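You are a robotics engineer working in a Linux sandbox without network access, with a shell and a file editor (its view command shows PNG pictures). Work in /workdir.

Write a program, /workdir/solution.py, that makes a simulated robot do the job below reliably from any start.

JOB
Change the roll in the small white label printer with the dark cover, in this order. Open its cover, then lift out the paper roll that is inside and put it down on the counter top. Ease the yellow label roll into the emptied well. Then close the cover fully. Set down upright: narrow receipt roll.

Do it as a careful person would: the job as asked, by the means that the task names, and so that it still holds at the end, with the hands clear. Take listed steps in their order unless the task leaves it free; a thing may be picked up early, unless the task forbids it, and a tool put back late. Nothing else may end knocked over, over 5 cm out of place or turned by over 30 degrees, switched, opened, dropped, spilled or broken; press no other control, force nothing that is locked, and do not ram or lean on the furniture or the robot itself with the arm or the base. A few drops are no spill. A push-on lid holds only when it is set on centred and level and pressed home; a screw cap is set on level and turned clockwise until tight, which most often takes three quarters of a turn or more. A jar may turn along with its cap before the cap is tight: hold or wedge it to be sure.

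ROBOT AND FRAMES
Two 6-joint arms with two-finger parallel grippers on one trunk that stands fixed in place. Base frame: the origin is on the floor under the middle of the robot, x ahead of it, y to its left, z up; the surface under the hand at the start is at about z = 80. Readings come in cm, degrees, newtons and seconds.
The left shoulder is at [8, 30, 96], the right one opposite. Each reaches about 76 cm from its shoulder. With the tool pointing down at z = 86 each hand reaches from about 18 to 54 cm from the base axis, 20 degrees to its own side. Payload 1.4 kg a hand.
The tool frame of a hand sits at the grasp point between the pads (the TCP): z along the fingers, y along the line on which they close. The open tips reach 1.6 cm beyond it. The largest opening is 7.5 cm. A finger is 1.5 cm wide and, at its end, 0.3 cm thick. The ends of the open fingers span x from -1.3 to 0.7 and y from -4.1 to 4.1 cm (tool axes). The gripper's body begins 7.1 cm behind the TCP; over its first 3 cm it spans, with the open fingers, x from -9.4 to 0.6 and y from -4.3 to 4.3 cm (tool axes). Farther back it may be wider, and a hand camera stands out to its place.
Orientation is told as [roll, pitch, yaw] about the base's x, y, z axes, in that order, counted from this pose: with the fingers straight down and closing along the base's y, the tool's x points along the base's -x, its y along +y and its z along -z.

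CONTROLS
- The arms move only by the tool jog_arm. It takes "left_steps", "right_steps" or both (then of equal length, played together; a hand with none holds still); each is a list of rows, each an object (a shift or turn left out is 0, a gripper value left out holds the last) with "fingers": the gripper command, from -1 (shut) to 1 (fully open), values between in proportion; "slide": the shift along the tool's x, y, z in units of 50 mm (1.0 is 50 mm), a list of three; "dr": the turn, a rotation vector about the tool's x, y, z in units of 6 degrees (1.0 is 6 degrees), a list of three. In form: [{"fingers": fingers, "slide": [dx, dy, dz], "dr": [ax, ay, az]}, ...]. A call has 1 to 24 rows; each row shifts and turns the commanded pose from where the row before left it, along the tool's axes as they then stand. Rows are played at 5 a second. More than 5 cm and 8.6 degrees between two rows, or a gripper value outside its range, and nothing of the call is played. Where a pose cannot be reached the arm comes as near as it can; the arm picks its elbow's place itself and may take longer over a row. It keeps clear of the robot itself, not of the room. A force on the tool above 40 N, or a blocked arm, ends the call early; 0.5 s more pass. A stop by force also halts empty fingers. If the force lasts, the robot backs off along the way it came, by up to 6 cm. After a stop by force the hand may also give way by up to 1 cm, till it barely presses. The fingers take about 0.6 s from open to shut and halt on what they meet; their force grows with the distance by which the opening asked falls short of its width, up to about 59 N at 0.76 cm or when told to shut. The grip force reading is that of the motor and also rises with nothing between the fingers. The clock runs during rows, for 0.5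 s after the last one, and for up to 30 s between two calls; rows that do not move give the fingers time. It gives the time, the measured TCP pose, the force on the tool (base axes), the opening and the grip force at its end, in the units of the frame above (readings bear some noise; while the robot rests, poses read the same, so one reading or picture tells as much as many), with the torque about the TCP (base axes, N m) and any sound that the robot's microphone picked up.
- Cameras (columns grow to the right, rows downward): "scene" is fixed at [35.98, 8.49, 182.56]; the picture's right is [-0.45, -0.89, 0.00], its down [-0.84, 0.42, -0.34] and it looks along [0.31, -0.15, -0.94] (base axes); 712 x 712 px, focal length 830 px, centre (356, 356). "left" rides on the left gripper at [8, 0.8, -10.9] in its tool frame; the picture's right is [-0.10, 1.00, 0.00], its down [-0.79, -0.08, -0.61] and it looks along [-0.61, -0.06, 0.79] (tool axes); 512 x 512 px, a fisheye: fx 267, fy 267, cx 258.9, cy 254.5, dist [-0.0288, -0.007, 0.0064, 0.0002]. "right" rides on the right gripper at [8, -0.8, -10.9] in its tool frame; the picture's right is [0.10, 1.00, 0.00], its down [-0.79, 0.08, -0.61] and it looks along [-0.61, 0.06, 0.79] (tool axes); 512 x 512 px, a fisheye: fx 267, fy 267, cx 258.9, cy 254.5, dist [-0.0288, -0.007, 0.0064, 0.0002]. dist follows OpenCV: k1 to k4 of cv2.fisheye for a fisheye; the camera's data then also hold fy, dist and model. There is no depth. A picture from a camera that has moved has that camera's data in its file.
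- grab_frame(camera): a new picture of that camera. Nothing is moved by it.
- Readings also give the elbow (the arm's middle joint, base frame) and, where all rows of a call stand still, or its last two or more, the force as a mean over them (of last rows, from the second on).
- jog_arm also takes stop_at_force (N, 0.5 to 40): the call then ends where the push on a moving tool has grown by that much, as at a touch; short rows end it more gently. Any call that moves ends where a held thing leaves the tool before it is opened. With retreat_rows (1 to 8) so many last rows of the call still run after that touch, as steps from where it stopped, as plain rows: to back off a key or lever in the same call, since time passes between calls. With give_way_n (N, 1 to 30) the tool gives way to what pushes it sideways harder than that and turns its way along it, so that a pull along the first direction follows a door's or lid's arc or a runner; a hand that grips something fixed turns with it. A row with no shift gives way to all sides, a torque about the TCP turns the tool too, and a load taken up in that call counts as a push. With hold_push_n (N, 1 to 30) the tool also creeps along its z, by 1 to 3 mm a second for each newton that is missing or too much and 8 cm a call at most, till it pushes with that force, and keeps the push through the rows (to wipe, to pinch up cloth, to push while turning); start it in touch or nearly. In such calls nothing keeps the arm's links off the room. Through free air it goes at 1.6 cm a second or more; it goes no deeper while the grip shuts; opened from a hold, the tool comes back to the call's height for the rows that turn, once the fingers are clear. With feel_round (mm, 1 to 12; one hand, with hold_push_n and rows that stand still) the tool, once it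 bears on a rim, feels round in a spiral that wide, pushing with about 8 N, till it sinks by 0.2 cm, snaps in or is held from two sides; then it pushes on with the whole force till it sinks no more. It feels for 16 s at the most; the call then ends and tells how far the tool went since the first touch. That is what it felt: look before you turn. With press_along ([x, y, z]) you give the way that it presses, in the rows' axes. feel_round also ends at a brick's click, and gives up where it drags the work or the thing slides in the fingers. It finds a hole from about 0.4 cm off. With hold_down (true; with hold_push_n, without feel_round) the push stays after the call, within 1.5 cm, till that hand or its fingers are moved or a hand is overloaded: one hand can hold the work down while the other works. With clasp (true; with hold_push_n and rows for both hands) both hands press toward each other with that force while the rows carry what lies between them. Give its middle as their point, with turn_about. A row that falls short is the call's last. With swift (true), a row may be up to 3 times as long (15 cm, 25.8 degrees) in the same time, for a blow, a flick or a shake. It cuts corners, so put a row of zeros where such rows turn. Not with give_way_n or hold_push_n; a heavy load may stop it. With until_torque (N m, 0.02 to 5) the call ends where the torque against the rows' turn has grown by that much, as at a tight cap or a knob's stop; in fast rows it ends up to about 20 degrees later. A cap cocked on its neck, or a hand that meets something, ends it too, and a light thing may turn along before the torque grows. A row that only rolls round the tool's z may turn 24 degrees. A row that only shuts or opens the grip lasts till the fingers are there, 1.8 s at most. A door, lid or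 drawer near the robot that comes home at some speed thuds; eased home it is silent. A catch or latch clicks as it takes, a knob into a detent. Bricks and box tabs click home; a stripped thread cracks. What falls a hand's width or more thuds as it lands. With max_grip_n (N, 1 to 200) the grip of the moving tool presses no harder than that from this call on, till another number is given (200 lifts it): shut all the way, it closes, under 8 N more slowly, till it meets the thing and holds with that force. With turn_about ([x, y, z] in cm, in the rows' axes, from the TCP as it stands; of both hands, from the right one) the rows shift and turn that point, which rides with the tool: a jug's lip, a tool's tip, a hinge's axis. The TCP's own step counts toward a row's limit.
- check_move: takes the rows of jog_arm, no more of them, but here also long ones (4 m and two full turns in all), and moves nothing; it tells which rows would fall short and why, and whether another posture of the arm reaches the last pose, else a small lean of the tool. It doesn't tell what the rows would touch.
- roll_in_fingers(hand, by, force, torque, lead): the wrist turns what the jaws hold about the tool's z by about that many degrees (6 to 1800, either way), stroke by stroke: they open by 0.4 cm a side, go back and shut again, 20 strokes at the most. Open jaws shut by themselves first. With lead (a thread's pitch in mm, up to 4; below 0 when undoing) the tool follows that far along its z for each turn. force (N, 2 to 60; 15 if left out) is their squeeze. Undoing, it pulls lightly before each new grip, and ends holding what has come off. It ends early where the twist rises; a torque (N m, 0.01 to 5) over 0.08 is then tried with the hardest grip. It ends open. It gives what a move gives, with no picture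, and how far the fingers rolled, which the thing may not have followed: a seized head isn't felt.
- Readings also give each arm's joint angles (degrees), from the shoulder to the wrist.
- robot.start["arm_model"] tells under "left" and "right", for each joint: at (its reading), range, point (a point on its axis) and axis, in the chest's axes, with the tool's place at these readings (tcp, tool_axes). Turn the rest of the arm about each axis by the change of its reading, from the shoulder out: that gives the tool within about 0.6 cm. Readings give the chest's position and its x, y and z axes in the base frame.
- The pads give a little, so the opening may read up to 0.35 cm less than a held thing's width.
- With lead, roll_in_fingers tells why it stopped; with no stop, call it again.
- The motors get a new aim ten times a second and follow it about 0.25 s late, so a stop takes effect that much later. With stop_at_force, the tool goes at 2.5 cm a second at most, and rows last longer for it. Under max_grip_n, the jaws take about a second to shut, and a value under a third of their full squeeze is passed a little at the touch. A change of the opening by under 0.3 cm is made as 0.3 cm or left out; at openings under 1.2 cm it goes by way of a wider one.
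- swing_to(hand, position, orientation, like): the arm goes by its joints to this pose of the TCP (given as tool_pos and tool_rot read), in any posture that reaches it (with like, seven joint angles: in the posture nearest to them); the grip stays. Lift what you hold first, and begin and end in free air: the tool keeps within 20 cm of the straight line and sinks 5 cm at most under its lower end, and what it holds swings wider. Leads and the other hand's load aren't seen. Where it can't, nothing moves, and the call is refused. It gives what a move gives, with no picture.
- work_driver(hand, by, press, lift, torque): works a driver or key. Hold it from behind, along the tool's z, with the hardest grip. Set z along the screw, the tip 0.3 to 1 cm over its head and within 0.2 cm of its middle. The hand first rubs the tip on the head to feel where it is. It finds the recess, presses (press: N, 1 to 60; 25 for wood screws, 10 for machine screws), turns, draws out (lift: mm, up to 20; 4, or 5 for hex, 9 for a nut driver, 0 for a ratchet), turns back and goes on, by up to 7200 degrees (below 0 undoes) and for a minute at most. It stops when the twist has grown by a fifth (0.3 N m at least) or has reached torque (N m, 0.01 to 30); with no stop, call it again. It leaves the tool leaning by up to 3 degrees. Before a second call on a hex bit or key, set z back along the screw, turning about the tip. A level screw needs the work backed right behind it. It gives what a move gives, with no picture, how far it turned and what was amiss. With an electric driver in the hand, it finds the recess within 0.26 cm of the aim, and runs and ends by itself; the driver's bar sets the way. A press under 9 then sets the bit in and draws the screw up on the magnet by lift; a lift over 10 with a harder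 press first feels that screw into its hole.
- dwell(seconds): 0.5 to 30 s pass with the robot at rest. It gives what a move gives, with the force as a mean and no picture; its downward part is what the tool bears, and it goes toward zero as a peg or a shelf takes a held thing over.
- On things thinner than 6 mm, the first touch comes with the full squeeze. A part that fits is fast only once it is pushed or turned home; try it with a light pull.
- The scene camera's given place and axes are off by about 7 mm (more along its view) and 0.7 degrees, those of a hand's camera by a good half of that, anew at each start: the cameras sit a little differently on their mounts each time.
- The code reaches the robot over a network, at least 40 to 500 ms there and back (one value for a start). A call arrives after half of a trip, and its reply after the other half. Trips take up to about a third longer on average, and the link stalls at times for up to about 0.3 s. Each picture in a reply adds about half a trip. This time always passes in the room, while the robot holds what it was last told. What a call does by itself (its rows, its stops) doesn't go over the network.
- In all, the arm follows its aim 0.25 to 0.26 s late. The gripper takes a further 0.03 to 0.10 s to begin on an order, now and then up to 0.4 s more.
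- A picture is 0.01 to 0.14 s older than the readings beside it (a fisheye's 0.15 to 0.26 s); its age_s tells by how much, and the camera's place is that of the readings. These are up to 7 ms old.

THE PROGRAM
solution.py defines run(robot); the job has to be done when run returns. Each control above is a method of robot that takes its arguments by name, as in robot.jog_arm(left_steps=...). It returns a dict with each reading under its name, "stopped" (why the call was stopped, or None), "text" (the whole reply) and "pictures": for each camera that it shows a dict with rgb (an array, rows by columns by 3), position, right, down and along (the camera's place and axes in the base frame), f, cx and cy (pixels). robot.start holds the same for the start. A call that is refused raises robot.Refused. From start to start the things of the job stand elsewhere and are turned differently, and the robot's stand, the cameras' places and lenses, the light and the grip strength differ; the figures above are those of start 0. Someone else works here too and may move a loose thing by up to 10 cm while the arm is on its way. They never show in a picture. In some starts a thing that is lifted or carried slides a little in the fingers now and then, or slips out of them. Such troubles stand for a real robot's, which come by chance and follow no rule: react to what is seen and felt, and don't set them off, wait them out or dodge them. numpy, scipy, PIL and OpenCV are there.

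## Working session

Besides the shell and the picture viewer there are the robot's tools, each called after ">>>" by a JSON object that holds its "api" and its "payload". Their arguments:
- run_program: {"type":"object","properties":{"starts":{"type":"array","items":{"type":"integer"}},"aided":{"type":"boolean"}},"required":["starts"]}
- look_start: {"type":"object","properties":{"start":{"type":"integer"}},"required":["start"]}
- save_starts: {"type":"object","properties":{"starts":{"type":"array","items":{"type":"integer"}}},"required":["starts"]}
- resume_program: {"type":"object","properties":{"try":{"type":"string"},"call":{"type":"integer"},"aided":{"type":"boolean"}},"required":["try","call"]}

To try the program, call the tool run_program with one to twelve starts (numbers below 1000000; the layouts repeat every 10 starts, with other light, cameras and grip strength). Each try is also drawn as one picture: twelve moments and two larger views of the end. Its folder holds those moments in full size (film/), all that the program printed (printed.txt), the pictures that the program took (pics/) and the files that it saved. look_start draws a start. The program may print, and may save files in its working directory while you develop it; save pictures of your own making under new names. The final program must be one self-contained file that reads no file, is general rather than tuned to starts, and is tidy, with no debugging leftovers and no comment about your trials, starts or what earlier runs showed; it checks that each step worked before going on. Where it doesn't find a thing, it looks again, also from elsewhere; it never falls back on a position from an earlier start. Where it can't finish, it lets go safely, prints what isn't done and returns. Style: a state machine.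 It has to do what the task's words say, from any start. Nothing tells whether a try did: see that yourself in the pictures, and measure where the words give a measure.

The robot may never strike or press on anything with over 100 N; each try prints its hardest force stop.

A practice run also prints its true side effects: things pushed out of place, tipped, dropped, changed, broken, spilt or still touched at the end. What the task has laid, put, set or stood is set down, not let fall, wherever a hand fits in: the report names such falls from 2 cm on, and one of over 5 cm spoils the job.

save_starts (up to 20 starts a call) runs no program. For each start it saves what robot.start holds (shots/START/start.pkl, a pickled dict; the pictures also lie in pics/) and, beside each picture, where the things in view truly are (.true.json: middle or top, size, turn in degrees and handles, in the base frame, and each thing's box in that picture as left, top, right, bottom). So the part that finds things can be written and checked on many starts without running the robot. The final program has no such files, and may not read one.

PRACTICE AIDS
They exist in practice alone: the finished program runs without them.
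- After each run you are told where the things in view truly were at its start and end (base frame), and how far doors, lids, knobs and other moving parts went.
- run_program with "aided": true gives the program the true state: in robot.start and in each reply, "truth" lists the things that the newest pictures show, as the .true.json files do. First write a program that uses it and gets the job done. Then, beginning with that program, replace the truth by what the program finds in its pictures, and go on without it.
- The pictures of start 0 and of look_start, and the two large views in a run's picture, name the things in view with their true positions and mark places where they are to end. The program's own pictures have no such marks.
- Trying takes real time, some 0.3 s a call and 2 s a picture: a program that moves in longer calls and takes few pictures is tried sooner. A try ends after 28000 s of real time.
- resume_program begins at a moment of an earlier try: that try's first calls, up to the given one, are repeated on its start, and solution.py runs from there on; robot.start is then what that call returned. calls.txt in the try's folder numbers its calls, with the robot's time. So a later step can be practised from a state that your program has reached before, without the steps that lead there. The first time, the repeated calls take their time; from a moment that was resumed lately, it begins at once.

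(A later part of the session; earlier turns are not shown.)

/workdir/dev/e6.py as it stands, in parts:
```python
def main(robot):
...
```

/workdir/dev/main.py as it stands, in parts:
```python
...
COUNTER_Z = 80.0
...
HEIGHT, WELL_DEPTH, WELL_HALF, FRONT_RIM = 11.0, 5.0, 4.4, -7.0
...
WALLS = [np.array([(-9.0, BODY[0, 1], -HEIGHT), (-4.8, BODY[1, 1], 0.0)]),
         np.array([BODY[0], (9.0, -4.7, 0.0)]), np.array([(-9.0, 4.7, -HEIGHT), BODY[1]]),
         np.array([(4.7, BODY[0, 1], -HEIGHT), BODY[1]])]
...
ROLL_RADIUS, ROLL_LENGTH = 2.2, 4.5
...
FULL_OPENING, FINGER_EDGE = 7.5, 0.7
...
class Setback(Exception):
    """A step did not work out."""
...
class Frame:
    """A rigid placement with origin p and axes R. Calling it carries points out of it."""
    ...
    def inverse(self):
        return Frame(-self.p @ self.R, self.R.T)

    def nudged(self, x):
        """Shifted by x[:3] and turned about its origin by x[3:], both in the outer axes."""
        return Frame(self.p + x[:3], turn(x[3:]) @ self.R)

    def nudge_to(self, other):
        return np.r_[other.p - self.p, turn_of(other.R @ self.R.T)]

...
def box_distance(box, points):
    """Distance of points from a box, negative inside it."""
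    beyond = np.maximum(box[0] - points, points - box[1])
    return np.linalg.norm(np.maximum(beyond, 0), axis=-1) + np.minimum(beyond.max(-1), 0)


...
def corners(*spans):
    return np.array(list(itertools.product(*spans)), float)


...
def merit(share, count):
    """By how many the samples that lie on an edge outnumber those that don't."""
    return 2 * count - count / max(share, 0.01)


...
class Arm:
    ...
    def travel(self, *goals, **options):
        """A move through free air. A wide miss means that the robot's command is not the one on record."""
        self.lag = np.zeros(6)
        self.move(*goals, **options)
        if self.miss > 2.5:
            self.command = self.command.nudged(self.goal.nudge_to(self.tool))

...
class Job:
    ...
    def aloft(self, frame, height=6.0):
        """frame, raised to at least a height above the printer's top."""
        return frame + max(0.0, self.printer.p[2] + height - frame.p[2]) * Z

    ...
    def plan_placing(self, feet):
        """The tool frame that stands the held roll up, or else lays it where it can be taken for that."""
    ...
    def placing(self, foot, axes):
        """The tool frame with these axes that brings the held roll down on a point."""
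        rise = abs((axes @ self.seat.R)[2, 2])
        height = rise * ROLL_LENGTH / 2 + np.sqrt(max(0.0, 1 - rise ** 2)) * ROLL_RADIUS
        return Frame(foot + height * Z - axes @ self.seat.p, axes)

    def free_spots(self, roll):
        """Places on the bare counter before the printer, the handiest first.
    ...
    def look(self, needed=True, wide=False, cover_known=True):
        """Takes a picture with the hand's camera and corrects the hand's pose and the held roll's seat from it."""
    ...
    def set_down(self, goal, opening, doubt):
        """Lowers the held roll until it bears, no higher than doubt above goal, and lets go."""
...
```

```bash
cd /workdir; sed -n 480,920p dev/main.py
```

```text
        return roll_outline(eye, self.core)

    @property
    def upright(self):
        return abs(self.frame.R[2, 2]) > 0.9

    def seen_at(self, frame, printer):
        """Both ends look alike, so a roll that has toppled is taken to point its top away from the printer's rim."""
        if self.frame is not None and abs(frame.R[2, 2]) < 0.9:
            rim = printer((FRONT_RIM, printer.inverse(self.frame.p)[1], 0))
            top = frame.p - rim if self.upright else self.frame.R[:, 2]
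            if top[:2] @ frame.R[:2, 2] < 0:
                frame = frame @ Frame(R=turn(X * 180))
        self.frame = frame


def find_roll(view, roll, printer, hints=()):
    """The frame of a standing or lying roll, searched for at the hints and where its colour shows.

    In the shade white paper takes on the counter's colour, so for that a very clear outline will do."""
    coarse, fine = view.slopes(roll.mix, 2.0), view.slopes(roll.mix, 1.2)
    patches, places = roll.patches(view), list(hints)
    for pixel in view.blobs(patches, 100)[:12]:
        for level in (COUNTER_Z, printer.p[2] - WELL_DEPTH, printer.p[2]):
            point = view.on_level(pixel, level + ROLL_RADIUS)
            if point is not None and support_level(printer, point) == level:
                places.append(point)
    places = [place for place in places if box_distance(SEARCH_AREA, printer.inverse(place)) < 1]
    attitudes = [np.eye(3)] + [turn(Z * yaw) @ turn(Y * 90) for yaw in range(0, 180, 20)]
    guesses = []
    for place, attitude in itertools.product(places, attitudes):
        guess = Frame((*place[:2], support_level(printer, place) + ROLL_RADIUS), attitude)

        def outline(eye, into=printer.inverse @ guess):
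            return unhidden(roll.outline(eye), eye, WALLS, into)

        spread = min(45, 2.5 * view.focal[0] / np.linalg.norm(guess.p - view.frame.p))
        support, seen = best_shift(view, coarse, outline, view.frame.inverse @ guess, spread, 1.5)
        point = view.on_level(view.project(seen.p), guess.p[2])
        if point is not None:
            guesses.append((support, Frame(point, attitude), outline))
    best, most = None, 10
    for _, guess, outline in sorted(guesses, key=lambda entry: -entry[0])[:6]:
        def place(x):
            return view.frame.inverse @ guess.nudged(x)
        x, share, count = fit_outline(view, fine, outline, place, (1, 1, 0.4, 1, 1, 10), (6, 4, 3, 2, 2), least=0.8)
        inside = place(x)(corners((-1.3, 0, 1.3), (-1.3, 0, 1.3), (-1.5, 0, 1.5)))
        tinted = sample(patches, view.project(inside), cv2.INTER_NEAREST)[view.shows(inside)]
        score = merit(share, count)
        if share > 0.6 and score > most and (tinted.sum() > 0.3 * len(tinted) or roll.white and score > 32):
            best, most = guess.nudged(x), score
    return best


def refit_held_roll(view, roll, mount, seat):
    """The seat of a roll in the fingers, where it may have slid or swung, or None if that is not clear."""
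    coarse, fine = view.slopes(roll.mix, 2.0), view.slopes(roll.mix, 1.2)
    guesses = [seat]
    for swing in (0, -15, 15, -30, 30, -50, 50):
        swung = Frame(seat.p, turn(Y * swing) @ seat.R)
        shifted = mount(best_shift(view, coarse, roll.outline, mount.inverse @ swung, 36, 1.5)[1].p)
        guesses.append(Frame(shifted * (1, 0, 1), swung.R))
    best, most = None, 0.78
    for guess in guesses:
        x, share, count = fit_outline(view, fine, roll.outline, lambda x: mount.inverse @ guess.nudged(x),
                                      (0.6, 0.15, 0.6, 2, 8, 2), (10, 7, 5, 3, 2, 2), least=0.8)
        if share > most and count >= 20:
            best, most = guess.nudged(x), share + 0.05
    return best


def in_well(printer, point):
    return np.abs(printer.inverse(point)[:2]).max() < WELL_HALF


def support_level(printer, point):
    """Height of the surface that a thing at point rests on."""
    if in_well(printer, point):
        return printer.p[2] - WELL_DEPTH
    local = printer.inverse(point)[:2]
    return printer.p[2] if np.all((local > BODY[0, :2]) & (local < BODY[1, :2])) else COUNTER_Z


# ---------------------------------------------------------------- the arm

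class Chain:
    """The arm's kinematics, in the coordinates of its readings."""

    WEIGHTS = np.array([1, 1, 1, 0.3, 0.3, 0.3])

    def __init__(self, model, chest):
        movable = np.ptp(model["range"], axis=1) > 0
        self.zero, limits, points, axes = (np.array(model[k], float)[movable] for k in ("at", "range", "point", "axis"))
        self.limits = limits.T + [(3, 3, 28, 3, 3, 3), (-3, -3, -8, -3, -3, -3)]
        self.points, self.axes = chest(points), axes @ chest.R.T
        self.tool = chest @ Frame(model["tcp"], np.array(model["tool_axes"]).T)

    def forward(self, angles):
        """The tool's frame, and a point and the axis of each joint."""
        link, points, axes = Frame(), [], []
        for point, axis, angle in zip(self.points, self.axes, angles - self.zero):
            points.append(link(point))
            axes.append(link.R @ axis)
            swing = turn(axis * angle)
            link = link @ Frame(point - swing @ point, swing)
        return link @ self.tool, np.array(points), np.array(axes)

    def joint_step(self, angles, nudge):
        """The joint motion that nudges the tool."""
        tool, points, axes = self.forward(angles)
        jacobian = (self.WEIGHTS * np.c_[np.radians(np.cross(axes, tool.p - points)), axes]).T
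        return jacobian.T @ np.linalg.solve(jacobian @ jacobian.T + 1e-4 * np.eye(6), self.WEIGHTS * nudge)

    def solve(self, goal):
        """Joint angles for a tool frame with some room left in every joint, and whether they reach it."""
        angles = np.array([heading(goal.p - self.points[0]), 30, 90, 20, 90, 0])
        for _ in range(20):
            miss = self.forward(angles)[0].nudge_to(goal)
            if np.linalg.norm(self.WEIGHTS * miss) < 0.02:
                return angles, True
            step = self.joint_step(angles, miss)
            angles = np.clip(angles + step * min(1, 25 / np.abs(step).max()), *self.limits)
        return angles, False

    def command(self, start, goal, force, point):
        """The command that brings the soft, sticky joints from start to goal, to push there with a tool point."""
        angles, _ = self.solve(goal)
        tool, points, axes = self.forward(angles)
        lead = JOINT_SLACK * np.clip(self.joint_step(angles, start.nudge_to(goal)) / 0.3, -1, 1)
        torques = (np.cross(tool(point) - points, force) * axes).sum(1) / 100
        return self.forward(angles + lead + np.degrees(torques / JOINT_STIFFNESS))[0] @ tool.inverse @ goal


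class Arm:
    """One arm. Goals are true tool frames; error leads from the reading to the true frame."""

    def __init__(self, robot, hand):
        self.robot, self.hand, self.reply = robot, hand, robot.start
        chest = Frame(self.reply["chest position"], np.array(self.reply["chest axes"]).T)
        self.chain = Chain(self.reply["arm_model"][hand], chest)
        self.command = self.goal = self.reading
        self.error = np.zeros(6)
        self.lag = np.zeros(6)
        self.heard = ""
        self.mount = self.reading.inverse @ View(self.reply["pictures"][hand]).frame
        self.calibrated = False
        self.calibrate(self.reply["pictures"][hand])

    @property
    def reading(self):
        axes = Rotation.from_euler("xyz", self.reply[self.hand + "_tool_rot"], degrees=True).as_matrix()
        return Frame(self.reply[self.hand + "_tool_pos"], axes @ TOOL_DOWN)

    @property
    def tool(self):
        return self.reading.nudged(self.error)

    @property
    def width(self):
        return self.reply[self.hand + "_gripper_width"]

    def as_read(self, goal):
        return goal.nudged(-self.error)

    def bearing(self, point):
        return heading(point - self.chain.points[0])

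    def reaches(self, *goals):
        return all(self.chain.solve(self.as_read(goal))[1] for goal in goals)

    def within_reach(self, goal, point=TCP):
        """goal, tipped (or else turned ahead) about a point of the tool as little as the arm needs to get there."""
        axis = unit(np.cross(goal.R[:, 2] + 0.05 * unit(goal.p - self.chain.points[0]), Z))
        tips = np.outer(sorted(range(-40, 41, 2), key=abs), axis)
        turns = np.outer(np.linspace(0.1, 1, 10), turn_of(aim(55, self.bearing(goal.p)) @ goal.R.T))
        for swing in (*tips, *turns):
            tipped = Frame(goal(point), turn(swing) @ goal.R) @ Frame(-point)
            if self.reaches(tipped):
                return tipped
        raise Setback("a place is out of reach")

    def allowed(self, goal):
        """Whether the robot can hold the tool at goal without meeting itself."""
        step = self.command.inverse @ self.as_read(goal)
        row = {"slide": (step.p / 5).tolist(), "dr": (turn_of(step.R) / 6).tolist()}
        reply = self.robot.check_move(**{self.hand + "_steps": [row]})
        return "every row is in reach" in reply["text"]

    def hull(self, goal):
        """Points all over the open hand, its camera and the wrist's motor, with the tool at goal."""
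        parts = [corners(*(np.linspace(low, high, 5) for low, high in box.T)) for box in (PALM, CARRIAGE)]
        parts += [finger_points(FULL_OPENING, side) for side in (-1, 1)]
        parts.append(np.linspace(PALM[:, 2].min() * Z, self.mount.p, 5))
        parts.append(self.mount(corners(*[(-1.1, 1.1)] * 3)))
        tool, points, axes = self.chain.forward(self.chain.solve(self.as_read(goal))[0])
        parts.append(tool.inverse(points[4] - 2 * axes[4] + corners(*[(-3.5, 0, 3.5)] * 3)))
        return goal(np.concatenate(parts))

    def calibrate(self, picture):
        """Finds the camera's true seat on the hand from the outline of the open fingers."""
        view = View(picture)
        x, share, _ = fit_outline(view, view.slopes((0.4, 0.4, 0.2)), lambda eye: finger_outline(self.width),
                                  lambda x: self.mount.nudged(x).inverse, (0.8, 0.5, 0.8, 0.5, 0.5, 0.5),
                                  (14, 14, 10, 8, 6, 4, 3, 2, 2))
        if share > 0.7:
            self.mount, self.calibrated = self.mount.nudged(x), True

    def picture(self):
        return self.robot.grab_frame(camera=self.hand)["pictures"][self.hand]

    def view(self, picture=None):
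        """A picture of the hand's camera, with the gripper masked out."""
        view = View(picture or self.picture())
        view.frame = self.tool @ self.mount
        for part in (finger_points(self.width, -1), finger_points(self.width, 1), corners(*PALM.T)):
            view.hide(self.mount.inverse(part))
        return view

    def play(self, commands, opening=None, step=2.5, rest=True, **options):
        """Runs the commanded pose through frames, while the fingers go evenly to opening.

        step is the length of a row. The faster the move, the longer the arm is given to come to rest."""
        rows, at = [], self.command
        for command in commands:
            shift, twist = command.p - at.p, turn_of(at.R.T @ command.R)
            count = int(np.ceil(max(np.linalg.norm(shift) / step, np.linalg.norm(twist) / min(8, 3 * step), 1)))
            for _ in range(count):
                rows.append({"slide": (shift @ at.R / count / 5).tolist(), "dr": (twist / count / 6).tolist()})
                at = Frame(at.p + shift / count, at.R @ turn(twist / count))
        if opening is not None:
            for row, width in zip(rows, np.linspace(self.width, opening, len(rows) + 1)[1:]):
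                row["fingers"] = float(np.clip(2 * width / FULL_OPENING - 1, -1, 1))
        if rest:
            rows += [{"slide": [0.0, 0.0, 0.0]} for _ in range(int(np.ceil(1.5 * step)))]
        for first in range(0, len(rows), 24):
            self.reply = self.robot.jog_arm(**{self.hand + "_steps": rows[first:first + 24]}, **options)
            self.heard += str(self.reply.get("heard", ""))
            if self.reply["stopped"] or "out of reach" in self.reply["text"]:
                self.command, self.lag = self.reading, np.zeros(6)
                raise Setback(f"the move was cut short ({self.reply['stopped'] or 'out of reach'})")
        self.command = at

    def move(self, *goals, forces=None, point=TCP, **options):
        """A move that keeps the lag learnt so far; at each goal the tool's point pushes with its force."""
        goals = [self.within_reach(goal, point) for goal in goals]
        frames = [self.reading] + [self.as_read(goal) for goal in goals]
        forces = np.zeros((len(goals), 3)) if forces is None else forces
        self.goal = goals[-1]
        self.play([self.chain.command(start, goal, force, point).nudged(self.lag)
                   for start, goal, force in zip(frames, frames[1:], forces)], **options)

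    def travel(self, *goals, **options):
        """A move through free air. A wide miss means that the robot's command is not the one on record."""
        self.lag = np.zeros(6)
        self.move(*goals, **options)
        if self.miss > 2.5:
            self.command = self.command.nudged(self.goal.nudge_to(self.tool))

    @property
    def miss(self):
        return np.linalg.norm(self.goal.p - self.tool.p)

    def learn_lag(self):
        self.lag = np.clip(self.lag + 0.8 * self.tool.nudge_to(self.goal), -2, 2)

    def settle(self, goal, within=0.3, tries=2, point=TCP, **options):
        """Moves to goal and corrects the command until the tool is there."""
        self.move(goal, point=point, **options)
        for _ in range(tries):
            if self.miss > within:
                self.learn_lag()
                self.move(goal, point=point)

    def fingers(self, opening, force=200):
        self.play([self.command], opening, step=1.0, max_grip_n=force)


# ---------------------------------------------------------------- the job

def sink_depth(tilt):
    """How far below the rim the TCP may go before the fingers' thick part meets the well's sides."""
    return 3.3 * np.cos(np.radians(tilt)) - FINGER_EDGE * np.sin(np.radians(tilt))


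class Job:
    """The state machine. A state does one step, checks it, and returns the name of the next state."""

    TRIES = 8
    OPEN, STAND, LOAD, SHUT = STEPS = ("open the cover", "stand the old roll on the counter",
                                       "put the yellow roll into the well", "close the cover")

    def __init__(self, robot):
        self.robot = robot
        self.arm = None
        self.printer = None
        self.cover = 0.0
        self.old, self.new = Roll("old roll", white=True), Roll("yellow roll", white=False)
        self.held = None
        self.seat = None
        self.done = set()
        self.visits = collections.Counter()

    def run(self):
        state = "survey"
        while state != "finished":
            self.visits[state] += 1
            if self.visits[state] > self.TRIES * (2 if state in ("survey", "recover") else 1):
                state = "give_up"
            try:
                state = getattr(self, state)()
            except (Setback, self.robot.Refused) as setback:
                print(f"{state}: {setback}")
                state = "finished" if state == "give_up" else "recover"
        left = [step for step in self.STEPS if step not in self.done]
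        print("Not done: " + "; ".join(left) if left else "The roll is changed and the cover is shut.")

    def next_step(self):
        """The state that goes on from what is done and how the cover stands."""
        if self.LOAD in self.done:
            return "draw_cover" if self.cover > 8 else "latch_cover" if self.cover > COVER_AJAR else "check"
        if self.cover < COVER_OPEN - (7 if self.OPEN in self.done else 5):
            return "pry_cover" if self.cover < 6 else "swing_cover"
        self.done.add(self.OPEN)
        return "take_roll"

    @property
    def due(self):
        """The roll whose turn it is."""
        return self.new if self.STAND in self.done else self.old

    # ------------------------------------------------------------ poses

    def pose(self, point, tilt, spin=0.0, yaw=0.0, at=TCP):
        """The tool frame that puts the tool's point at onto a point of the printer's frame."""
        return self.printer @ Frame(point, aim(tilt, yaw, spin)) @ Frame(-at)

    def well_tilt(self):
        """Flat enough for the hand to clear the open cover and for the arm to reach into the well."""
        return tilt_of(self.arm.within_reach(self.pose((0.5, 0, -1), 50)))

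    def aloft(self, frame, height=6.0):
        """frame, raised to at least a height above the printer's top."""
        return frame + max(0.0, self.printer.p[2] + height - frame.p[2]) * Z

    def other(self, roll):
        return self.old if roll is self.new else self.new

    def suits(self, goal, roll, room=ROOM):
        """Whether the hand can come down to goal, with room left to the appliances and the other roll."""
        if not self.arm.reaches(goal, goal + 5 * Z):
            return False
        points, other = self.arm.hull(goal), self.other(roll)
        gaps = [box_distance(APPLIANCES, self.printer.inverse(points))]
        if other.frame is not None:
            gaps.append(roll_distance(other.frame, points) - 0.3)
        return points[:, 2].min() > COUNTER_Z + 0.2 and np.min(gaps) > room and self.arm.allowed(goal)

    def choose(self, goals, roll, rooms=(ROOM,)):
        """The first of some tool frames that suits, with as much room as can be had."""
        for room in rooms:
            for goal in goals:
                if self.suits(goal, roll, room):
                    return goal
        raise Setback(f"there is no room for the hand at the {roll.name}")

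    def righting_grasps(self, frame):
        """Tool frames that take a roll lying at frame so that a tilt of the hand can stand it up."""
        top = heading(frame.R[:, 2])
        return [Frame(frame.p + 0.3 * Z, aim(tilt, top if tilt < 0 else top + 180)) for tilt in (-26, 52, -18, 44, -10)]

    def plan_grasp(self, roll):
        """A standing roll is taken as it is to sit in the well, if there is room for that.

        Close to an obstacle, the fingertips alone take it."""
        middle = roll.frame.p
        if roll.upright:
            rise = WELL_DEPTH - ROLL_LENGTH / 2 - sink_depth(self.well_tilt())
            options = itertools.product((min(self.well_tilt(), 54), 42, 30, 15), self.arm.bearing(middle) + YAWS)
            goals = [Frame(middle + rise * Z, aim(*option)) for option in options]
            goals = [goal + 0.2 * goal.R[:, 2] * (1, 1, 0) for goal in goals]
        else:
            top = heading(roll.frame.R[:, 2])
            options = itertools.product((0, 15, -15), (25, 10, 33, 42, 52), (0, 180, 90, -90))
            goals = self.righting_grasps(roll.frame)
            goals += [Frame(middle + 0.3 * Z, aim(tilt, top + side + skew)) for skew, tilt, side in options]
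        goals += [goal + -1.2 * np.cross(goal.R[:, 1], Z) for goal in goals]
        return self.choose(goals, roll, (ROOM, ROOM / 3))

    def plan_placing(self, feet):
        """The tool frame that stands the held roll up, or else lays it where it can be taken for that."""
        roll = self.held

        def rise(tilt):
            return (aim(tilt) @ self.seat.R)[2, 2]

        def placings(tilts):
            return (self.placing(foot, aim(tilt, self.arm.bearing(foot) + yaw))
                    for tilt, foot, yaw in itertools.product(tilts, feet, YAWS))

        def rightable(goal):
            grasps = self.righting_grasps(goal @ self.seat)
            return self.arm.reaches(goal) and any(self.suits(grasp, roll) for grasp in grasps)

        tilts = range(-30, 55, 2)
        standing = sorted((tilt for tilt in tilts if rise(tilt) > 0.82), key=rise, reverse=True)
        lying = sorted(tilts, key=lambda tilt: abs(rise(tilt)) + abs(tilt - 25) / 200)
        goals = placings(standing[::3]), filter(rightable, placings(lying[:1])), placings(lying[::4])
        return self.choose(itertools.chain(*goals), roll)

    def placing(self, foot, axes):
        """The tool frame with these axes that brings the held roll down on a point."""
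        rise = abs((axes @ self.seat.R)[2, 2])
        height = rise * ROLL_LENGTH / 2 + np.sqrt(max(0.0, 1 - rise ** 2)) * ROLL_RADIUS
        return Frame(foot + height * Z - axes @ self.seat.p, axes)

    def free_spots(self, roll):
        """Places on the bare counter before the printer, the handiest first.

        The arm hides some of the counter, so a patch counts as bare if it looks so now or did at the start."""
        view, other = self.scene(), self.other(roll)
        if other.frame is not None and not in_well(self.printer, other.frame.p):
            self.spot_roll(other, view, other.frame.p)
        local = corners((-23, -20, -17), np.arange(-14, 27, 2), (-HEIGHT,))
        spots = self.printer(local)
        patches = spots[:, None] + corners(np.linspace(-6, 4, 6), np.linspace(-6, 6, 7), (0,))
        odd = True
        for view in (view, View(self.robot.start["pictures"]["scene"])):
            tints = sample(np.dstack(view.tints()[:2]), view.project(view.frame.inverse(patches)))
            odd &= np.abs(tints - np.median(tints, axis=(0, 1))).max(-1) > 0.15
        gaps = 99 if other.frame is None else np.linalg.norm((spots - other.frame.p)[:, :2], axis=1)
        covered = odd.mean(1) + (gaps < 8)
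        cost = np.linalg.norm(local[:, :2] - (-20, 8), axis=1) + 3 * np.maximum(0, 20 - gaps) + 100 * covered
        return [spots[i] for i in np.argsort(cost) if covered[i] <= np.sort(covered)[12]]

    # ------------------------------------------------------------ looking

    def scene(self):
        return View(self.robot.grab_frame(camera="scene")["pictures"]["scene"])

    def track(self, view, wide, cover_known):
        """Corrects the hand's pose from the printer's outline; tells whether that was found."""
```

```bash
cd /workdir; sed -n 920,1351p dev/main.py
```

```text
        """Corrects the hand's pose from the printer's outline; tells whether that was found."""
        arm, tool = self.arm, self.arm.tool
        slopes = view.slopes(GREY)

        def outline(eye):
            return (printer_outline if cover_known else body_outline)(eye, self.cover)

        def place(x):
            return (tool.nudged(x) @ arm.mount).inverse @ self.printer

        fits = [] if wide else [fit_outline(view, slopes, outline, place, (0.5,) * 3 + (1.2,) * 3, (9, 7, 5, 3, 2, 2))]
        if wide or fits[0][1] < 0.7:
            coarse, seen = view.slopes(GREY, 2.0), place(np.zeros(6))
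            for roll, nearer in itertools.product((-4, 0, 4), (-2, 0, 2)) if wide else ((0, 0),):
                start = Frame(seen.p + nearer * unit(seen.p), turn(unit(seen.p) * roll) @ seen.R)
                _, swung = best_shift(view, coarse, outline, start, 66 if wide else 30)
                x = tool.nudge_to(self.printer @ swung.inverse @ arm.mount.inverse)
                fits.append(fit_outline(view, slopes, outline, place, (1.5,) * 3 + (3,) * 3,
                                        (10, 8, 6, 4, 3, 2, 2), x))
        x, share, count = max(fits, key=lambda fit: fit[1] * fit[2])
        if share < 0.6 or count < 35:
            return False
        arm.error = arm.reading.nudge_to(tool.nudged(x))
        view.frame = arm.tool @ arm.mount
        return True

    def look(self, needed=True, wide=False, cover_known=True):
        """Takes a picture with the hand's camera and corrects the hand's pose and the held roll's seat from it."""
        arm = self.arm
        picture = arm.picture()
        view = arm.view(picture)
        if self.held:
            self.check_grip(self.held)
            self.seat = refit_held_roll(View(picture), self.held, arm.mount, self.seat) or self.seat
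            view.hide((arm.mount.inverse @ self.seat)(corners(*[(-ROLL_RADIUS, ROLL_RADIUS)] * 3)))
        found = not wide and self.track(view, False, cover_known)
        if needed and not (found or self.track(view, True, cover_known)):
            raise Setback("the printer is not where it was")
        return view

    def measure_cover(self):
        """Looks at the cover and returns how far it stands open."""
        view = self.look(cover_known=False)
        seen, coarse, fine = view.frame.inverse @ self.printer, view.slopes(GREY, 1.5), view.slopes(GREY)

        def support(angle):
            return best_shift(view, coarse, lambda eye: cover_outline(eye, angle), seen @ cover_frame(angle), 0)[0]

        angle = max(np.arange(COVER_STOP + 1), key=support)
        for _ in range(2):
            x, share, _ = fit_outline(view, fine, lambda eye: cover_outline(eye, angle),
                                      lambda x: seen @ cover_frame(angle + x[0]), (6,), (4, 3, 2))
            angle = float(np.clip(angle + x[0], 0, COVER_STOP))
        if share < 0.35:
            raise Setback("the cover can't be made out")
        self.cover = angle
        return angle

    def view_cover(self, *via):
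        """Measures the cover from an angle that suits any opening."""
        self.arm.travel(*via, self.pose((-10, -7, 11), 48, yaw=24), opening=FULL_OPENING, max_grip_n=200)
        return self.measure_cover()

    def spot_roll(self, roll, view, *hints):
        """Looks for a roll in one picture; tells whether it is there."""
        frame = find_roll(view, roll, self.printer, hints)
        if frame is not None:
            roll.seen_at(frame, self.printer)
        return frame is not None

    def search_roll(self, roll):
        """Looks for a roll where it was last, and then from more and more places."""
        arm, well = self.arm, self.printer(-3 * Z)
        last = roll.frame.p if roll.frame is not None else well if roll is self.old else self.printer((-22, 0, -9))
        x, y = np.clip(self.printer.inverse(last)[:2], (-30, -20), (-16, 30))
        stands = [self.pose((*place, 6), 15, yaw=arm.bearing(self.printer((*place, 0))))
                  for place in ((x, y), (-26, -18), (-24, 20), (-20, 0))]
        hints = [last]
        if self.cover > 45:
            first = 0 if support_level(self.printer, last) > COUNTER_Z else 1
            stands[first:first] = self.pose((-4, 0, 9), self.well_tilt()), self.pose((-3, -7, 10), 55, spin=90)
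            hints.append(well)
        for stand in stands:
            arm.travel(self.aloft(arm.tool, 5), stand, opening=FULL_OPENING, max_grip_n=200)
            if self.spot_roll(roll, self.look(needed=False), *hints) or self.spot_roll(roll, self.scene(), *hints):
                return
        raise Setback(f"the {roll.name} is nowhere to be seen")

    def search_printer(self):
        """Finds the printer from above, moving the hand aside and looking with it if need be."""
        start = self.robot.start["pictures"]
        scene = View(start["scene"]) if self.arm is None else self.scene()
        found = find_printer(scene, self.cover)
        if self.arm is None:
            self.arm = Arm(self.robot, "left" if found is not None and found.p[1] > 0 else "right")
            if found is not None:
                self.new.frame = (find_roll(scene, self.new, found)
                                  or find_roll(self.arm.view(start[self.arm.hand]), self.new, found))
            self.arm.travel(self.arm.tool + 8 * Z)
        for yaw in (-25, 15, 45):
            if found is None:
                shoulder = self.arm.chain.points[0]
                yaw *= -np.sign(shoulder[1])
                point = shoulder * (1, 1, 0) + turn(Z * yaw) @ (34, 0, COUNTER_Z + 26)
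                self.arm.travel(self.arm.tool + 2 * Z, Frame(point, aim(35, yaw)), opening=FULL_OPENING)
                found = find_printer(self.scene(), self.cover) or find_printer(self.arm.view(), self.cover)
        if found is None:
            raise Setback("the printer is nowhere to be seen")
        self.printer = found

    # ------------------------------------------------------------ handling a roll

    def note_release(self):
        if self.held:
            self.held.frame, self.held = self.arm.tool @ self.seat, None

    def check_grip(self, roll):
        if not 3.7 < self.arm.width < 4.9:
            self.note_release()
            raise Setback(f"the {roll.name} is not in the fingers")

    def grip(self, roll):
        self.arm.fingers(0, ROLL_GRIP)
        self.check_grip(roll)
        seat = self.arm.tool.inverse @ roll.frame
        core = Y if abs(seat.R[1, 2]) > 0.7 else unit(seat.R[:, 2] * (1, 0, 1))
        self.held, self.seat = roll, Frame(seat.p * (1, 0, 1), turn_onto(core))

    def centre_in_well(self, roll):
        """Draws a standing roll away from the well's walls, with a corner of the fingertips in its core."""
        arm, tilt = self.arm, self.well_tilt()

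        def on_top(place, lift=0.0):
            return self.pose((*place, ROLL_LENGTH - WELL_DEPTH + lift), tilt, at=TIP_CORNER)

        place = self.printer.inverse(roll.frame.p)[:2]
        beyond = -CORE_PLAY * unit(place)
        arm.fingers(0)
        arm.settle(on_top(place, 1.2), 0.3, point=TIP_CORNER, step=1.0)
        for target in (place, beyond):
            arm.move(on_top(target), forces=[-2 * Z], point=TIP_CORNER, step=0.5)
        arm.move(on_top(beyond / 2, 2.5), step=1.0, rest=False)
        roll.frame = Frame(self.printer(-3 * Z), roll.frame.R)

    def sweep_in_well(self, roll):
        """Rolls a lying roll away from the well's sides, between the fingertips."""
        arm, (x, y, z) = self.arm, self.printer.inverse(roll.frame.p)
        goal = self.pose((np.clip(x, -1.5, 1.2), np.clip(y, -0.3, 0.3), -0.1), self.well_tilt())
        arm.settle(goal + 2.5 * Z, 0.3, opening=7.2, step=1.0)
        arm.move(goal, step=0.5)
        arm.fingers(3.5, 6)
        arm.fingers(6.0)
        arm.move(goal + 3 * Z, step=1.0, rest=False)
        roll.frame = Frame(self.printer((x, 0, z)), roll.frame.R)

    def take_from_well(self, roll):
        arm, tilt = self.arm, self.well_tilt()

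        def over(z, back=0.0):
            x, y, _ = self.printer.inverse(roll.frame.p)
            return self.pose((np.clip(x + 0.2, -1.5, 1.2) - back, np.clip(y, -0.9, 0.9), z), tilt)

        arm.travel(self.pose((-4, 0, 9), tilt), opening=6.4)
        for pulls in range(3):
            arm.travel(over(5.5, 1.0), opening=6.4)
            seen = self.spot_roll(roll, self.look(), roll.frame.p)
            if roll.upright and not seen or not in_well(self.printer, roll.frame.p):
                raise Setback(f"the {roll.name} is not in the well")
            x, y, _ = np.abs(self.printer.inverse(roll.frame.p))
            if pulls == 2 or y < 0.7 and (x < 1.2 or not roll.upright):
                break
            (self.centre_in_well if roll.upright else self.sweep_in_well)(roll)
        arm.settle(over(2.8), 0.3, step=1.0)
        arm.move(over(0.8), opening=6.1, step=0.6)
        if arm.miss < 0.7:
            arm.learn_lag()
        arm.move(over(-sink_depth(tilt)), opening=5.3, step=0.6)
        if arm.miss > 1.6:
            raise Setback("the fingers did not get down beside the roll")
        self.grip(roll)
        arm.move(over(4.6), self.pose((-4, 0, 5.6), tilt), step=1.2)

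    def take_from_counter(self, roll):
        """Comes down in stages, looking each time whether the roll is still there."""
        arm = self.arm
        for _ in range(4):
            grasp, planned = self.plan_grasp(roll), roll.frame
            arm.travel(self.aloft(grasp, arm.tool.p[2] - self.printer.p[2]), rest=False)
            for height in (8, 4):
                arm.travel(grasp + (roll.frame.p - planned.p + height * Z), opening=FULL_OPENING)
                if not self.spot_roll(roll, self.look(needed=False), roll.frame.p):
                    raise Setback(f"the {roll.name} is not where it was")
                turned = abs(roll.frame.R[:, 2] @ planned.R[:, 2]) < 0.97
                if turned or np.linalg.norm(roll.frame.p - planned.p) > 3:
                    break
            else:
                arm.settle(grasp + (roll.frame.p - planned.p), 0.4, step=1.0)
                self.grip(roll)
                return arm.move(arm.goal + 3 * Z, step=1.2)
            arm.travel(arm.tool + (9 - height) * Z)
        raise Setback(f"the {roll.name} does not stay in its place")

    def set_down(self, goal, opening, doubt):
        """Lowers the held roll until it bears, no higher than doubt above goal, and lets go."""
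        arm = self.arm
        arm.move(goal + 1.5 * Z, step=0.8)
        if arm.miss < 0.8:
            arm.learn_lag()
        for depth in np.arange(0.2, 3.5, 0.6):
            before = arm.tool.p[2]
            arm.move(goal + -depth * Z, step=0.4)
            if before - arm.tool.p[2] < 0.25:
                break
        else:
            raise Setback("the roll met no ground")
        if arm.tool.p[2] - goal.p[2] > doubt:
            raise Setback("the roll met something above the ground")
        self.check_grip(self.held)
        self.note_release()
        resting = Frame(arm.tool.p, goal.R)
        arm.fingers(opening)
        return resting

    # ------------------------------------------------------------ states

    def survey(self):
        """Finds the printer, learns how far the hand is from its readings, and sees how the cover stands."""
        self.search_printer()
        arm = self.arm
        arm.travel(self.aloft(arm.tool), self.pose((-16, -2, 14), 45), opening=FULL_OPENING, max_grip_n=200)
        if not arm.calibrated:
            arm.calibrate(arm.picture())
        self.look(wide=True, cover_known=False)
        self.view_cover()
        return self.next_step()

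    def pry_cover(self):
        """Spreads the fingers between the tab and the printer's top, which frees the catch."""
        arm = self.arm

        def tip(x, z):
            return self.pose((x, 0, z), 82, 90, at=TIP)

        arm.travel(self.pose((-16, 0, 8), 70, 90), opening=0)
        self.look()
        arm.travel(tip(-12.5, 2.2))
        self.look()
        arm.settle(tip(-8.7, 1.7), 0.5, step=1.5)
        self.look()
        arm.move(tip(-8.2, 0.9), tip(-6.3, 0.8), step=0.8)
        self.look()
        x, y, z = self.printer.inverse(arm.tool(TIP))
        if not (-7.1 < x < -5.0 and abs(y) < 1.5 and 0 < z < 2.2):
            raise Setback("the fingertips did not get under the tab")
        arm.move(tip(-6.3, 1.3), opening=1.4, rest=False)
        arm.move(tip(-6.2, 2.6), opening=4.2, step=0.2)
        if self.measure_cover() < 6:
            raise Setback("the catch did not let go")
        return "swing_cover"

    def swing_cover(self):
        """Pushes the tab along its arc from below, with no more force than it takes."""
        arm, back = self.arm, self.printer.R[:, 0]
        spot = np.array([-6.6, 0, TAB[0, 2] - 0.2])

        def under(angle, gap=0.0):
            return self.pose(cover_frame(angle)(spot - gap * Z), 80, 90, at=TIP)

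        def reached():
            x, _, z = self.printer.inverse(arm.tool(TIP)) - HINGE
            return np.degrees(np.arctan2(z, -x) - np.arcsin((spot - HINGE)[2] / np.hypot(x, z)))

        start = under(self.cover, 0.7)
        if np.linalg.norm(start.p - arm.tool.p) > 4:
            arm.travel(self.aloft(start + -9 * back), start + -4 * back, opening=0)
            self.look(needed=False)
        arm.fingers(0)
        arm.settle(start, 0.5, point=TIP, step=1.0)
        angle, force = self.cover, 2.5
        for _ in range(24):
            target = min(angle + 8, COVER_OPEN)
            arm.move(under(target), forces=[force * self.printer.R @ cover_frame(target).R[:, 2]], point=TIP, step=0.8)
            angle = max(angle, reached())
            force = np.clip(force + 0.2 * (target - angle), 0, 12)
            if angle > COVER_OPEN - 1:
                break
        if self.view_cover(under(angle, 2), under(angle) + -12 * back) < COVER_OPEN - 5:
            raise Setback("the cover is not wide open")
        return self.next_step()

    def take_roll(self):
        """Picks up the roll whose turn it is, wherever that is."""
        roll = self.due
        self.search_roll(roll)
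        if not in_well(self.printer, roll.frame.p):
            self.take_from_counter(roll)
        else:
            self.take_from_well(roll)
        return "stand_roll" if roll is self.old else "load_roll"

    def stand_roll(self):
        """Stands the held roll on a free spot of the counter."""
        arm, roll = self.arm, self.held
        if self.printer.inverse(arm.tool.p)[0] > -14:
            x, y, _ = self.printer.inverse(arm.tool.p)
            arm.travel(self.aloft(arm.tool), self.aloft(Frame(self.printer((-14, y, 0)), arm.tool.R)))
        feet = self.free_spots(roll)
        goal = self.plan_placing(feet)
        for _ in range(3):
            arm.travel(self.aloft(arm.tool, -1), goal + 7 * Z, goal + 3.5 * Z)
            self.look(needed=False)
            planned, goal = goal, self.plan_placing(feet)
            if np.all(np.abs(planned.nudge_to(goal)) < (2, 2, 2, 12, 12, 12)):
                break
        else:
            raise Setback(f"the {roll.name} does not keep its seat in the fingers")
        resting = self.set_down(goal, FULL_OPENING, 2.5)
        arm.move(resting + 4 * Z, resting + 9 * Z, step=1.5)
        if not self.spot_roll(roll, self.look(needed=False), roll.frame.p):
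            raise Setback(f"the {roll.name} is not where it was put")
        if roll is self.old and roll.upright:
            self.done.add(self.STAND)
        return self.next_step()

    def load_roll(self):
        """Eases the yellow roll down into the middle of the well."""
        arm, tilt = self.arm, self.well_tilt()

        def goal():
            return self.placing(self.printer((0, 0, -WELL_DEPTH)), self.printer.R @ aim(tilt))

        def askew():
            depth = self.printer.p[2] - goal().p[2]
            return abs((goal() @ self.seat).R[2, 2]) < 0.92 or depth > sink_depth(tilt) + 0.7

        self.look(needed=False)
        if askew():
            return "stand_roll"
        arm.travel(self.aloft(arm.tool, 3), self.pose((-14, 0, 6), tilt), self.pose((-4, 0, 7.5), tilt))
        self.look()
        arm.settle(goal() + 6.2 * Z, 0.4, step=1.5)
        self.look(needed=False)
        if askew():
            return "stand_roll"
        arm.settle(goal() + 5.4 * Z, 0.4, step=1.0)
        resting = self.set_down(goal(), 5.3, 1.6)
        arm.move(resting + 1.2 * Z, opening=arm.width, step=0.6, rest=False)
        arm.move(resting + 3.5 * Z, opening=6.2, step=0.8, rest=False)
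        arm.move(resting + 6 * Z, self.pose((-4, 0, 9), tilt))
        if not (self.spot_roll(self.new, self.look(), self.new.frame.p) and in_well(self.printer, self.new.frame.p)):
            raise Setback("the yellow roll is not in the well")
        self.done.add(self.LOAD)
        self.view_cover()
        return self.next_step()

    def draw_cover(self):
        """Rests the fingers on the tab and draws the cover down along its arc, pressing harder on each try."""
        arm, start = self.arm, self.cover
        contact = np.array([FINGER_EDGE, 0, -0.2])

        def on_tab(angle, lift=0.0):
            point = cover_frame(angle)((TAB[0, 0] + 0.1, -1, TAB[1, 2] - 0.2))
            goal = self.pose(point + lift * Z, np.interp(angle, (15, 60), (50, 62)), at=contact)
            return arm.within_reach(goal, contact)

        over = on_tab(start, 2.5)
        arm.travel(over + -10 * self.printer.R[:, 0], opening=0)
        arm.settle(over, 0.6, 1, step=1.5)
        press = np.interp(tilt_of(over), (62, 88), (3.4, 6.0)) * (1 + 0.3 * (self.visits["draw_cover"] - 1))
        angles = np.linspace(start, 3, int(start / 5) + 2)
        forces = np.outer([0, *np.interp(angles, (25, 50, 70), (1.0, 0.55 * press, press))], -Z)
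        arm.move(on_tab(start), *map(on_tab, angles), forces=forces, point=contact, step=0.8)
        if self.view_cover(on_tab(3, 4)) > 8:
            raise Setback("the cover did not follow the fingers")
        return self.next_step()

    def latch_cover(self):
        """Presses on the tab, a little harder with each stroke, until the catch clicks."""
        arm = self.arm
        above = arm.within_reach(self.pose((-6.0, 0, TAB[1, 2] + 3.9), 32, at=TIP_CORNER), TIP_CORNER)
        goal, push = above + -3.5 * Z, 0.25 * self.printer.R[:, 0] - Z
        arm.travel(above, opening=0)
        self.look(needed=False)
        arm.heard = ""
        for force in range(8, 30, 3):
            arm.settle(goal + 1.0 * Z, 0.5, 1, step=0.6)
            arm.move(goal, forces=[3 * push], point=TIP_CORNER, step=0.7)
            if np.linalg.norm(arm.tool(TIP_CORNER) - goal(TIP_CORNER)) > 1.6:
                raise Setback("the fingertips are not on the tab")
            arm.move(*[goal] * 4, forces=np.outer((force, force, force, 3), push), point=TIP_CORNER, rest=False)
            if "click" in arm.heard:
                break
        arm.move(goal, above, step=1.5, rest=False)
        if self.view_cover() > COVER_AJAR:
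            raise Setback("the cover is still ajar")
        return self.next_step()

    def check(self):
        """Makes sure that the old roll still stands, and takes the hand away."""
        self.done.add(self.SHUT)
        self.done.discard(self.STAND)
        self.search_roll(self.old)
        if not self.old.upright:
            return "take_roll"
        self.done.add(self.STAND)
        self.arm.travel(self.aloft(self.arm.tool, 9))
        return "finished"

    def recover(self):
        """Backs the hand out of whatever it was doing."""
        arm = self.arm
        if self.held:
            self.check_grip(self.held)
        elif 0.5 < arm.width < 5.5:
            arm.fingers(arm.width + 0.8)
        if self.printer is None:
            return "survey"
        if abs(arm.tool.R[2, 1]) > 0.7:
            arm.travel(arm.tool + -7 * self.printer.R[:, 0], step=1.5)
        arm.travel(self.aloft(arm.tool + 2 * Z, 6 if self.held else 8), step=1.5)
        return "survey" if self.held is None else "stand_roll" if self.held is self.old else "load_roll"

    def give_up(self):
        """Puts down what the hand holds and takes the hand away."""
        if self.held:
            self.stand_roll()
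        self.arm.travel(self.arm.tool + 3 * Z, opening=FULL_OPENING, max_grip_n=200)
        return "finished"


def run(robot):
    Job(robot).run()
```

```bash
cd /workdir; cp dev/main.py dev/main_v34.py; python3 - <<'EOF'
p='dev/main.py'
s=open(p).read()

old='''        feet = self.free_spots(roll)
        goal = self.plan_placing(feet)
        for _ in range(3):
            arm.travel(self.aloft(arm.tool, -1), goal + 7 * Z, goal + 3.5 * Z)
            self.look(needed=False)
            planned, goal = goal, self.plan_placing(feet)
            if np.all(np.abs(planned.nudge_to(goal)) < (2, 2, 2, 12, 12, 12)):
                break
        else:
            raise Setback(f"the {roll.name} does not keep its seat in the fingers")
        resting = self.set_down(goal, FULL_OPENING, 2.5)
'''
new='''        feet = self.free_spots(roll)
        for _ in range(3):
            goal, seat = self.plan_placing(feet), self.seat
            arm.travel(self.aloft(arm.tool, -1), goal + 7 * Z, goal + 3.5 * Z)
            self.look(needed=False)
            if np.linalg.norm(seat.nudge_to(self.seat)[3:]) < 10:
                break
        foot = np.r_[goal(seat.p)[:2], COUNTER_Z]
        resting = self.set_down(self.placing(foot, goal.R), FULL_OPENING, 2.5)
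'''
assert old in s
s=s.replace(old,new)

old='''        score = merit(share, count)
        if share > 0.6 and score > most and (tinted.sum() > 0.3 * len(tinted) or roll.white and score > 32):
            best, most = guess.nudged(x), score
'''
new='''        score = merit(share, count)
        room = min(box_distance(wall, printer.inverse(guess.p + x[:3])) for wall in WALLS)
        plausible = room > ROLL_RADIUS - 0.7 and (tinted.sum() > 0.3 * len(tinted) or roll.white and score > 32)
        if plausible and share > 0.6 and score > most:
            best, most = guess.nudged(x), score
'''
assert old in s
s=s.replace(old,new)

old='''            hints.append(well)
'''
new='''            hints += list(self.printer(corners((-1.3, 1.3), (-1.3, 1.3), (-3,))))
'''
assert old in s
s=s.replace(old,new)

old='''        if self.frame is not None and abs(frame.R[2, 2]) < 0.9:
            rim = printer((FRONT_RIM, printer.inverse(self.frame.p)[1], 0))
            top = frame.p - rim if self.upright else self.frame.R[:, 2]
            if top[:2] @ frame.R[:2, 2] < 0:
'''
new='''        if abs(frame.R[2, 2]) < 0.9:
            last = self.frame or Frame(frame.p)
            rim = printer((FRONT_RIM, printer.inverse(last.p)[1], 0))
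            top = frame.p - rim if abs(last.R[2, 2]) > 0.9 else last.R[:, 2]
            if top[:2] @ frame.R[:2, 2] < 0:
'''
assert old in s
s=s.replace(old,new)
open(p,'w').write(s)
EOF
cat dev/mk.sh; cat dev/wrap.py; cat dev/sum.sh; awk 'length>120' dev/main.py
```

```text
#!/bin/bash
# builds a practice solution; env: DROPS (forced drops per roll), FLIP, CORNER, RESUME=run:call, EXTRA=file
cd /workdir; cat dev/main.py dev/wrap.py $EXTRA | sed "s/^_DROPS = 0/_DROPS = ${DROPS:-0}/; s/^_FLIP = 0/_FLIP = ${FLIP:-0}/; s/^_CORNER = 0/_CORNER = ${CORNER:-0}/; s/^_RESUME = ''/_RESUME = '$RESUME'/" > solution.py; python3 -m py_compile solution.py


# ---- development recorder
import pickle as _pk, time as _time, sys as _sys
_run = run
_OUT = open('out.txt', 'w')
np.set_printoptions(precision=2, suppress=True, linewidth=200, formatter={'float': lambda v: '%.1f' % v})
def _log(*a): _OUT.write(' '.join(map(str, a)) + '\n'); _OUT.flush()
_print = print
def print(*a):
    if not str(a[0]).startswith('  '): _print(*a)
    _log('PRINT', *a)
_DROPS = 0
_st = {}
def _inject(s, k):
    j = _J[0]
    if 'rng' not in _st: _st['rng'] = np.random.default_rng(int(s.start['pictures']['scene']['rgb'].sum()) + int(_time.time()))
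    if j.held is None: _st['left'] = None
    elif _st.get(j.held.name, 0) < _DROPS:
        if _st.get('left') is None: _st['left'] = int(_st['rng'].integers(*((7, 22) if j.held is j.old else (5, 22))))
        rows = k['right_steps']
        moving = sum(np.abs(r.get('slide', 0)).max() > 0 for r in rows)
        if _st['left'] < moving:
            i = _st['left']; rows = [dict(r) for r in rows[:i + 2]]; rows[i]['fingers'] = 0.6
            _st[j.held.name] = _st.get(j.held.name, 0) + 1; _st['left'] = None
            r = dict(s.r.jog_arm(right_steps=rows)); p0 = j.arm.reply
            j.arm.reply = r; _log('DROP', j.held.name, j.printer.inverse(j.arm.tool.p)); c = j.arm.reading
            r = dict(s.r.jog_arm(right_steps=[{'fingers': -0.2}] + [{'slide': [0, 0, 0]}] * 2)); r['stopped'] = 'injected drop'
            return r
        _st['left'] -= moving
    return s.r.jog_arm(**k)
_RESUME = ''
_START, _OLD = None, []
if _RESUME:
    _START, _OLD = _pk.load(open('/workdir/runs/%s/rec.pkl' % _RESUME.split(':')[0], 'rb')); _OLD = _OLD[:int(_RESUME.split(':')[1])]
class _Rec:
    def __init__(s, robot): s.r = robot; s.start = _START or robot.start; s.Refused = robot.Refused; s.calls = []; s.truth = {}; s.note(s.start)
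    def note(s, r):
        for t in r.get('truth', []): s.truth[t['name']] = t
    def __getattr__(s, n):
        def f(**k):
            if len(s.calls) < len(_OLD):
                n0, k0, r = _OLD[len(s.calls)]; assert n0 == n, (len(s.calls), n0, n)
            else: r = _inject(s, k) if n == 'jog_arm' else getattr(s.r, n)(**k)
            s.note(r)
            s.calls.append((n, k, {a: ([t for t in b if 'roll' in t['name'] or t['name'].startswith('label printer')] if a == 'truth' else b) for a, b in r.items()}))
            if n == 'jog_arm':
                ex = [l for l in r['text'].split('\n') if not l.startswith(('left', 'right_', 'right joints', 'chest', 'clock'))]
                if ex: _log('   !', len(s.calls), ex)
            return r
        return f
def _tr(j):
    T = j.robot.truth; o = []
    for n, k in (('label printer', 'P'), ('narrow receipt roll', 'W'), ('yellow label roll', 'Y')):
        if n in T: o.append('%s%s/%s' % (k, T[n]['centre'], T[n]['yaw'] + 90 if k == 'P' else T[n].get('tilt')))
    if 'label printer lid' in T: o.append('lid %s' % T['label printer lid']['now'])
    return ' '.join(o).replace(', ', ',')
_J = []
def _hook(cls, name, after):
    f = getattr(cls, name)
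    def g(s, *a, **k):
        r = f(s, *a, **k); after(s, r, a, k); return r
    setattr(cls, name, g)
def _before(name):
    f = getattr(Job, name)
    def g(s, *a): _log('==', name, len(s.robot.calls), 't', s.arm.reply['clock'] if s.arm else 0, _tr(s)); return f(s, *a)
    setattr(Job, name, g)
for _n in ('survey pry_cover swing_cover take_roll stand_roll load_roll draw_cover latch_cover check recover give_up').split():
    if hasattr(Job, _n): _before(_n)
_fit = fit_outline; _last = []
def fit_outline(*a, **k):
    r = _fit(*a, **k); _last.append(r); return r
def _best():
    b = max(_last, key=lambda f: f[1]) if _last else (0, 0, 0); _last.clear(); return '%.2f/%d' % b[1:]
_hook(Job, 'track', lambda s, r, a, k: _log('  track', len(s.robot.calls), r, _best(), s.arm.error))
_hook(Job, 'measure_cover', lambda s, r, a, k: _log('  cover', round(r, 1), _best(), _tr(s)))
_hook(Job, 'spot_roll', lambda s, r, a, k: _log('  spot', len(s.robot.calls), a[0].name, 'scene' if a[1].dist is None else 'hand', r, _best(), *((s.printer.inverse(a[0].frame.p), 'up' if a[0].upright else 'LYING %d' % heading(a[0].frame.R[:, 2])) if r else ()), _rel(s, a[0])))
def _rel(j, roll):
    T = j.robot.truth; n = 'narrow receipt roll' if roll is j.old else 'yellow label roll'
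    if n not in T or 'label printer' not in T: return ''
    P = Frame(np.array(T['label printer']['centre']) + [0, 0, 5.5], turn(Z * (T['label printer']['yaw'] + 90))) @ Frame((0, 4.45, 0))
    return 'true %s tilt %s' % (P.inverse(T[n]['centre']), T[n].get('tilt'))
def _pl(s, r, a, k):
    j = _J[0]
    if j.printer is not None:
        _log('    mv', len(j.robot.calls), 'tcp', j.printer.inverse(s.tool.p), 'tilt %.0f' % tilt_of(s.tool), 'miss', s.goal.p - s.tool.p, 'dev', s.reading.p - s.command.p, 'lag', s.lag[:3], 'w', s.width, 'F', np.round(s.reply[s.hand + '_wrist_force']).astype(int), _rel(j, j.held) if j.held else '')
_hook(Arm, 'play', _pl)
_rf = refit_held_roll
def refit_held_roll(view, roll, mount, seat):
    r = _rf(view, roll, mount, seat); j = _J[0]; d = lambda f: '%s %.0f' % (f.p, np.degrees(np.arctan2(f.R[0, 2], f.R[2, 2])) % 180)
    _log('  seat', len(j.robot.calls), d(seat), '->', r and d(r), _best(), r and j.printer.inverse(j.arm.tool(r.p)), _rel(j, roll)); return r
_FLIP = 0
def _flip(j, r, a, k):
    if _FLIP and not _st.get('flipped'): _st['flipped'] = 1; j.seat = j.seat @ Frame(R=turn(X * 180))
_hook(Job, 'grip', _flip)
_CORNER = 0
_tfw = Job.take_from_well
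def _take_from_well(j, roll):
    if _CORNER and not _st.get('cornered'):
        _st['cornered'] = 1
        rng = np.random.default_rng(int(j.robot.start['pictures']['scene']['rgb'].sum()))
        arm, tilt = j.arm, j.well_tilt()
        on_top = lambda place, lift=0.0: j.pose((*place, ROLL_LENGTH - WELL_DEPTH + lift), tilt, at=TIP_CORNER)
        place = j.printer.inverse(roll.frame.p)[:2]
        to = 1.3 * np.array([(2.3, 2.3), (-2.3, 2.3), (2.3, -2.3), (-2.3, -2.3), (0, 2.3), (0, -2.3), (2.3, 0), (-2.3, 0)])[rng.integers(8)]
        _log('CORNER', to)
        arm.travel(j.pose((-4, 0, 9), tilt), opening=0); arm.travel(on_top(place, 4)); j.look()
        arm.settle(on_top(place, 1.2), 0.3, point=TIP_CORNER, step=1.0)
        arm.move(on_top(place), on_top(to), forces=[-2 * Z] * 2, point=TIP_CORNER, step=0.5)
        arm.move(on_top(to, 2.5), step=1.0, rest=0)
        arm.travel(j.pose((-4, 0, 9), tilt), opening=7.5)
        j.spot_roll(roll, j.look(), roll.frame.p)
    return _tfw(j, roll)
Job.take_from_well = _take_from_well
_hook(Job, 'centre_in_well', lambda s, r, a, k: _log('  centred', _rel(s, a[0])))
_hook(Job, 'choose', lambda s, r, a, k: _log('  choose', len(s.robot.calls), s.printer.inverse(r.p), 'tilt %.0f yaw %.0f' % (np.degrees(np.arctan2(-r.R[2, 0], -r.R[2, 2])), heading(r.R[:, 1]) - 90)))
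_hook(Job, '__init__', lambda s, r, a, k: _J.append(s))
def run(robot):
    rec = _Rec(robot); t = _time.process_time()
    try: _run(rec)
    finally:
        _log('END', _tr(_J[0]), 'cpu %.0f' % (_time.process_time() - t), 'calls', len(rec.calls))
        _pk.dump((rec.start, rec.calls), open('rec.pkl', 'wb'))
#!/bin/bash
# short view of a run's log
for d in "$@"; do echo "#### $d"; grep -v '^    mv\|^  track.*True' /workdir/runs/$d*/out.txt | sed -E 's/^(== [a-z_]+ [0-9]+ t [0-9.]+).*/\1/; s/^(  cover [^P]*)P.*(lid.*)/\1\2/' | cut -c1-170; done
```

```bash
cd /workdir; DROPS=1 dev/mk.sh; grep -n "^_DROPS\|^_RESUME" solution.py
```

```text
1365:_DROPS = 1
1384:_RESUME = ''
```

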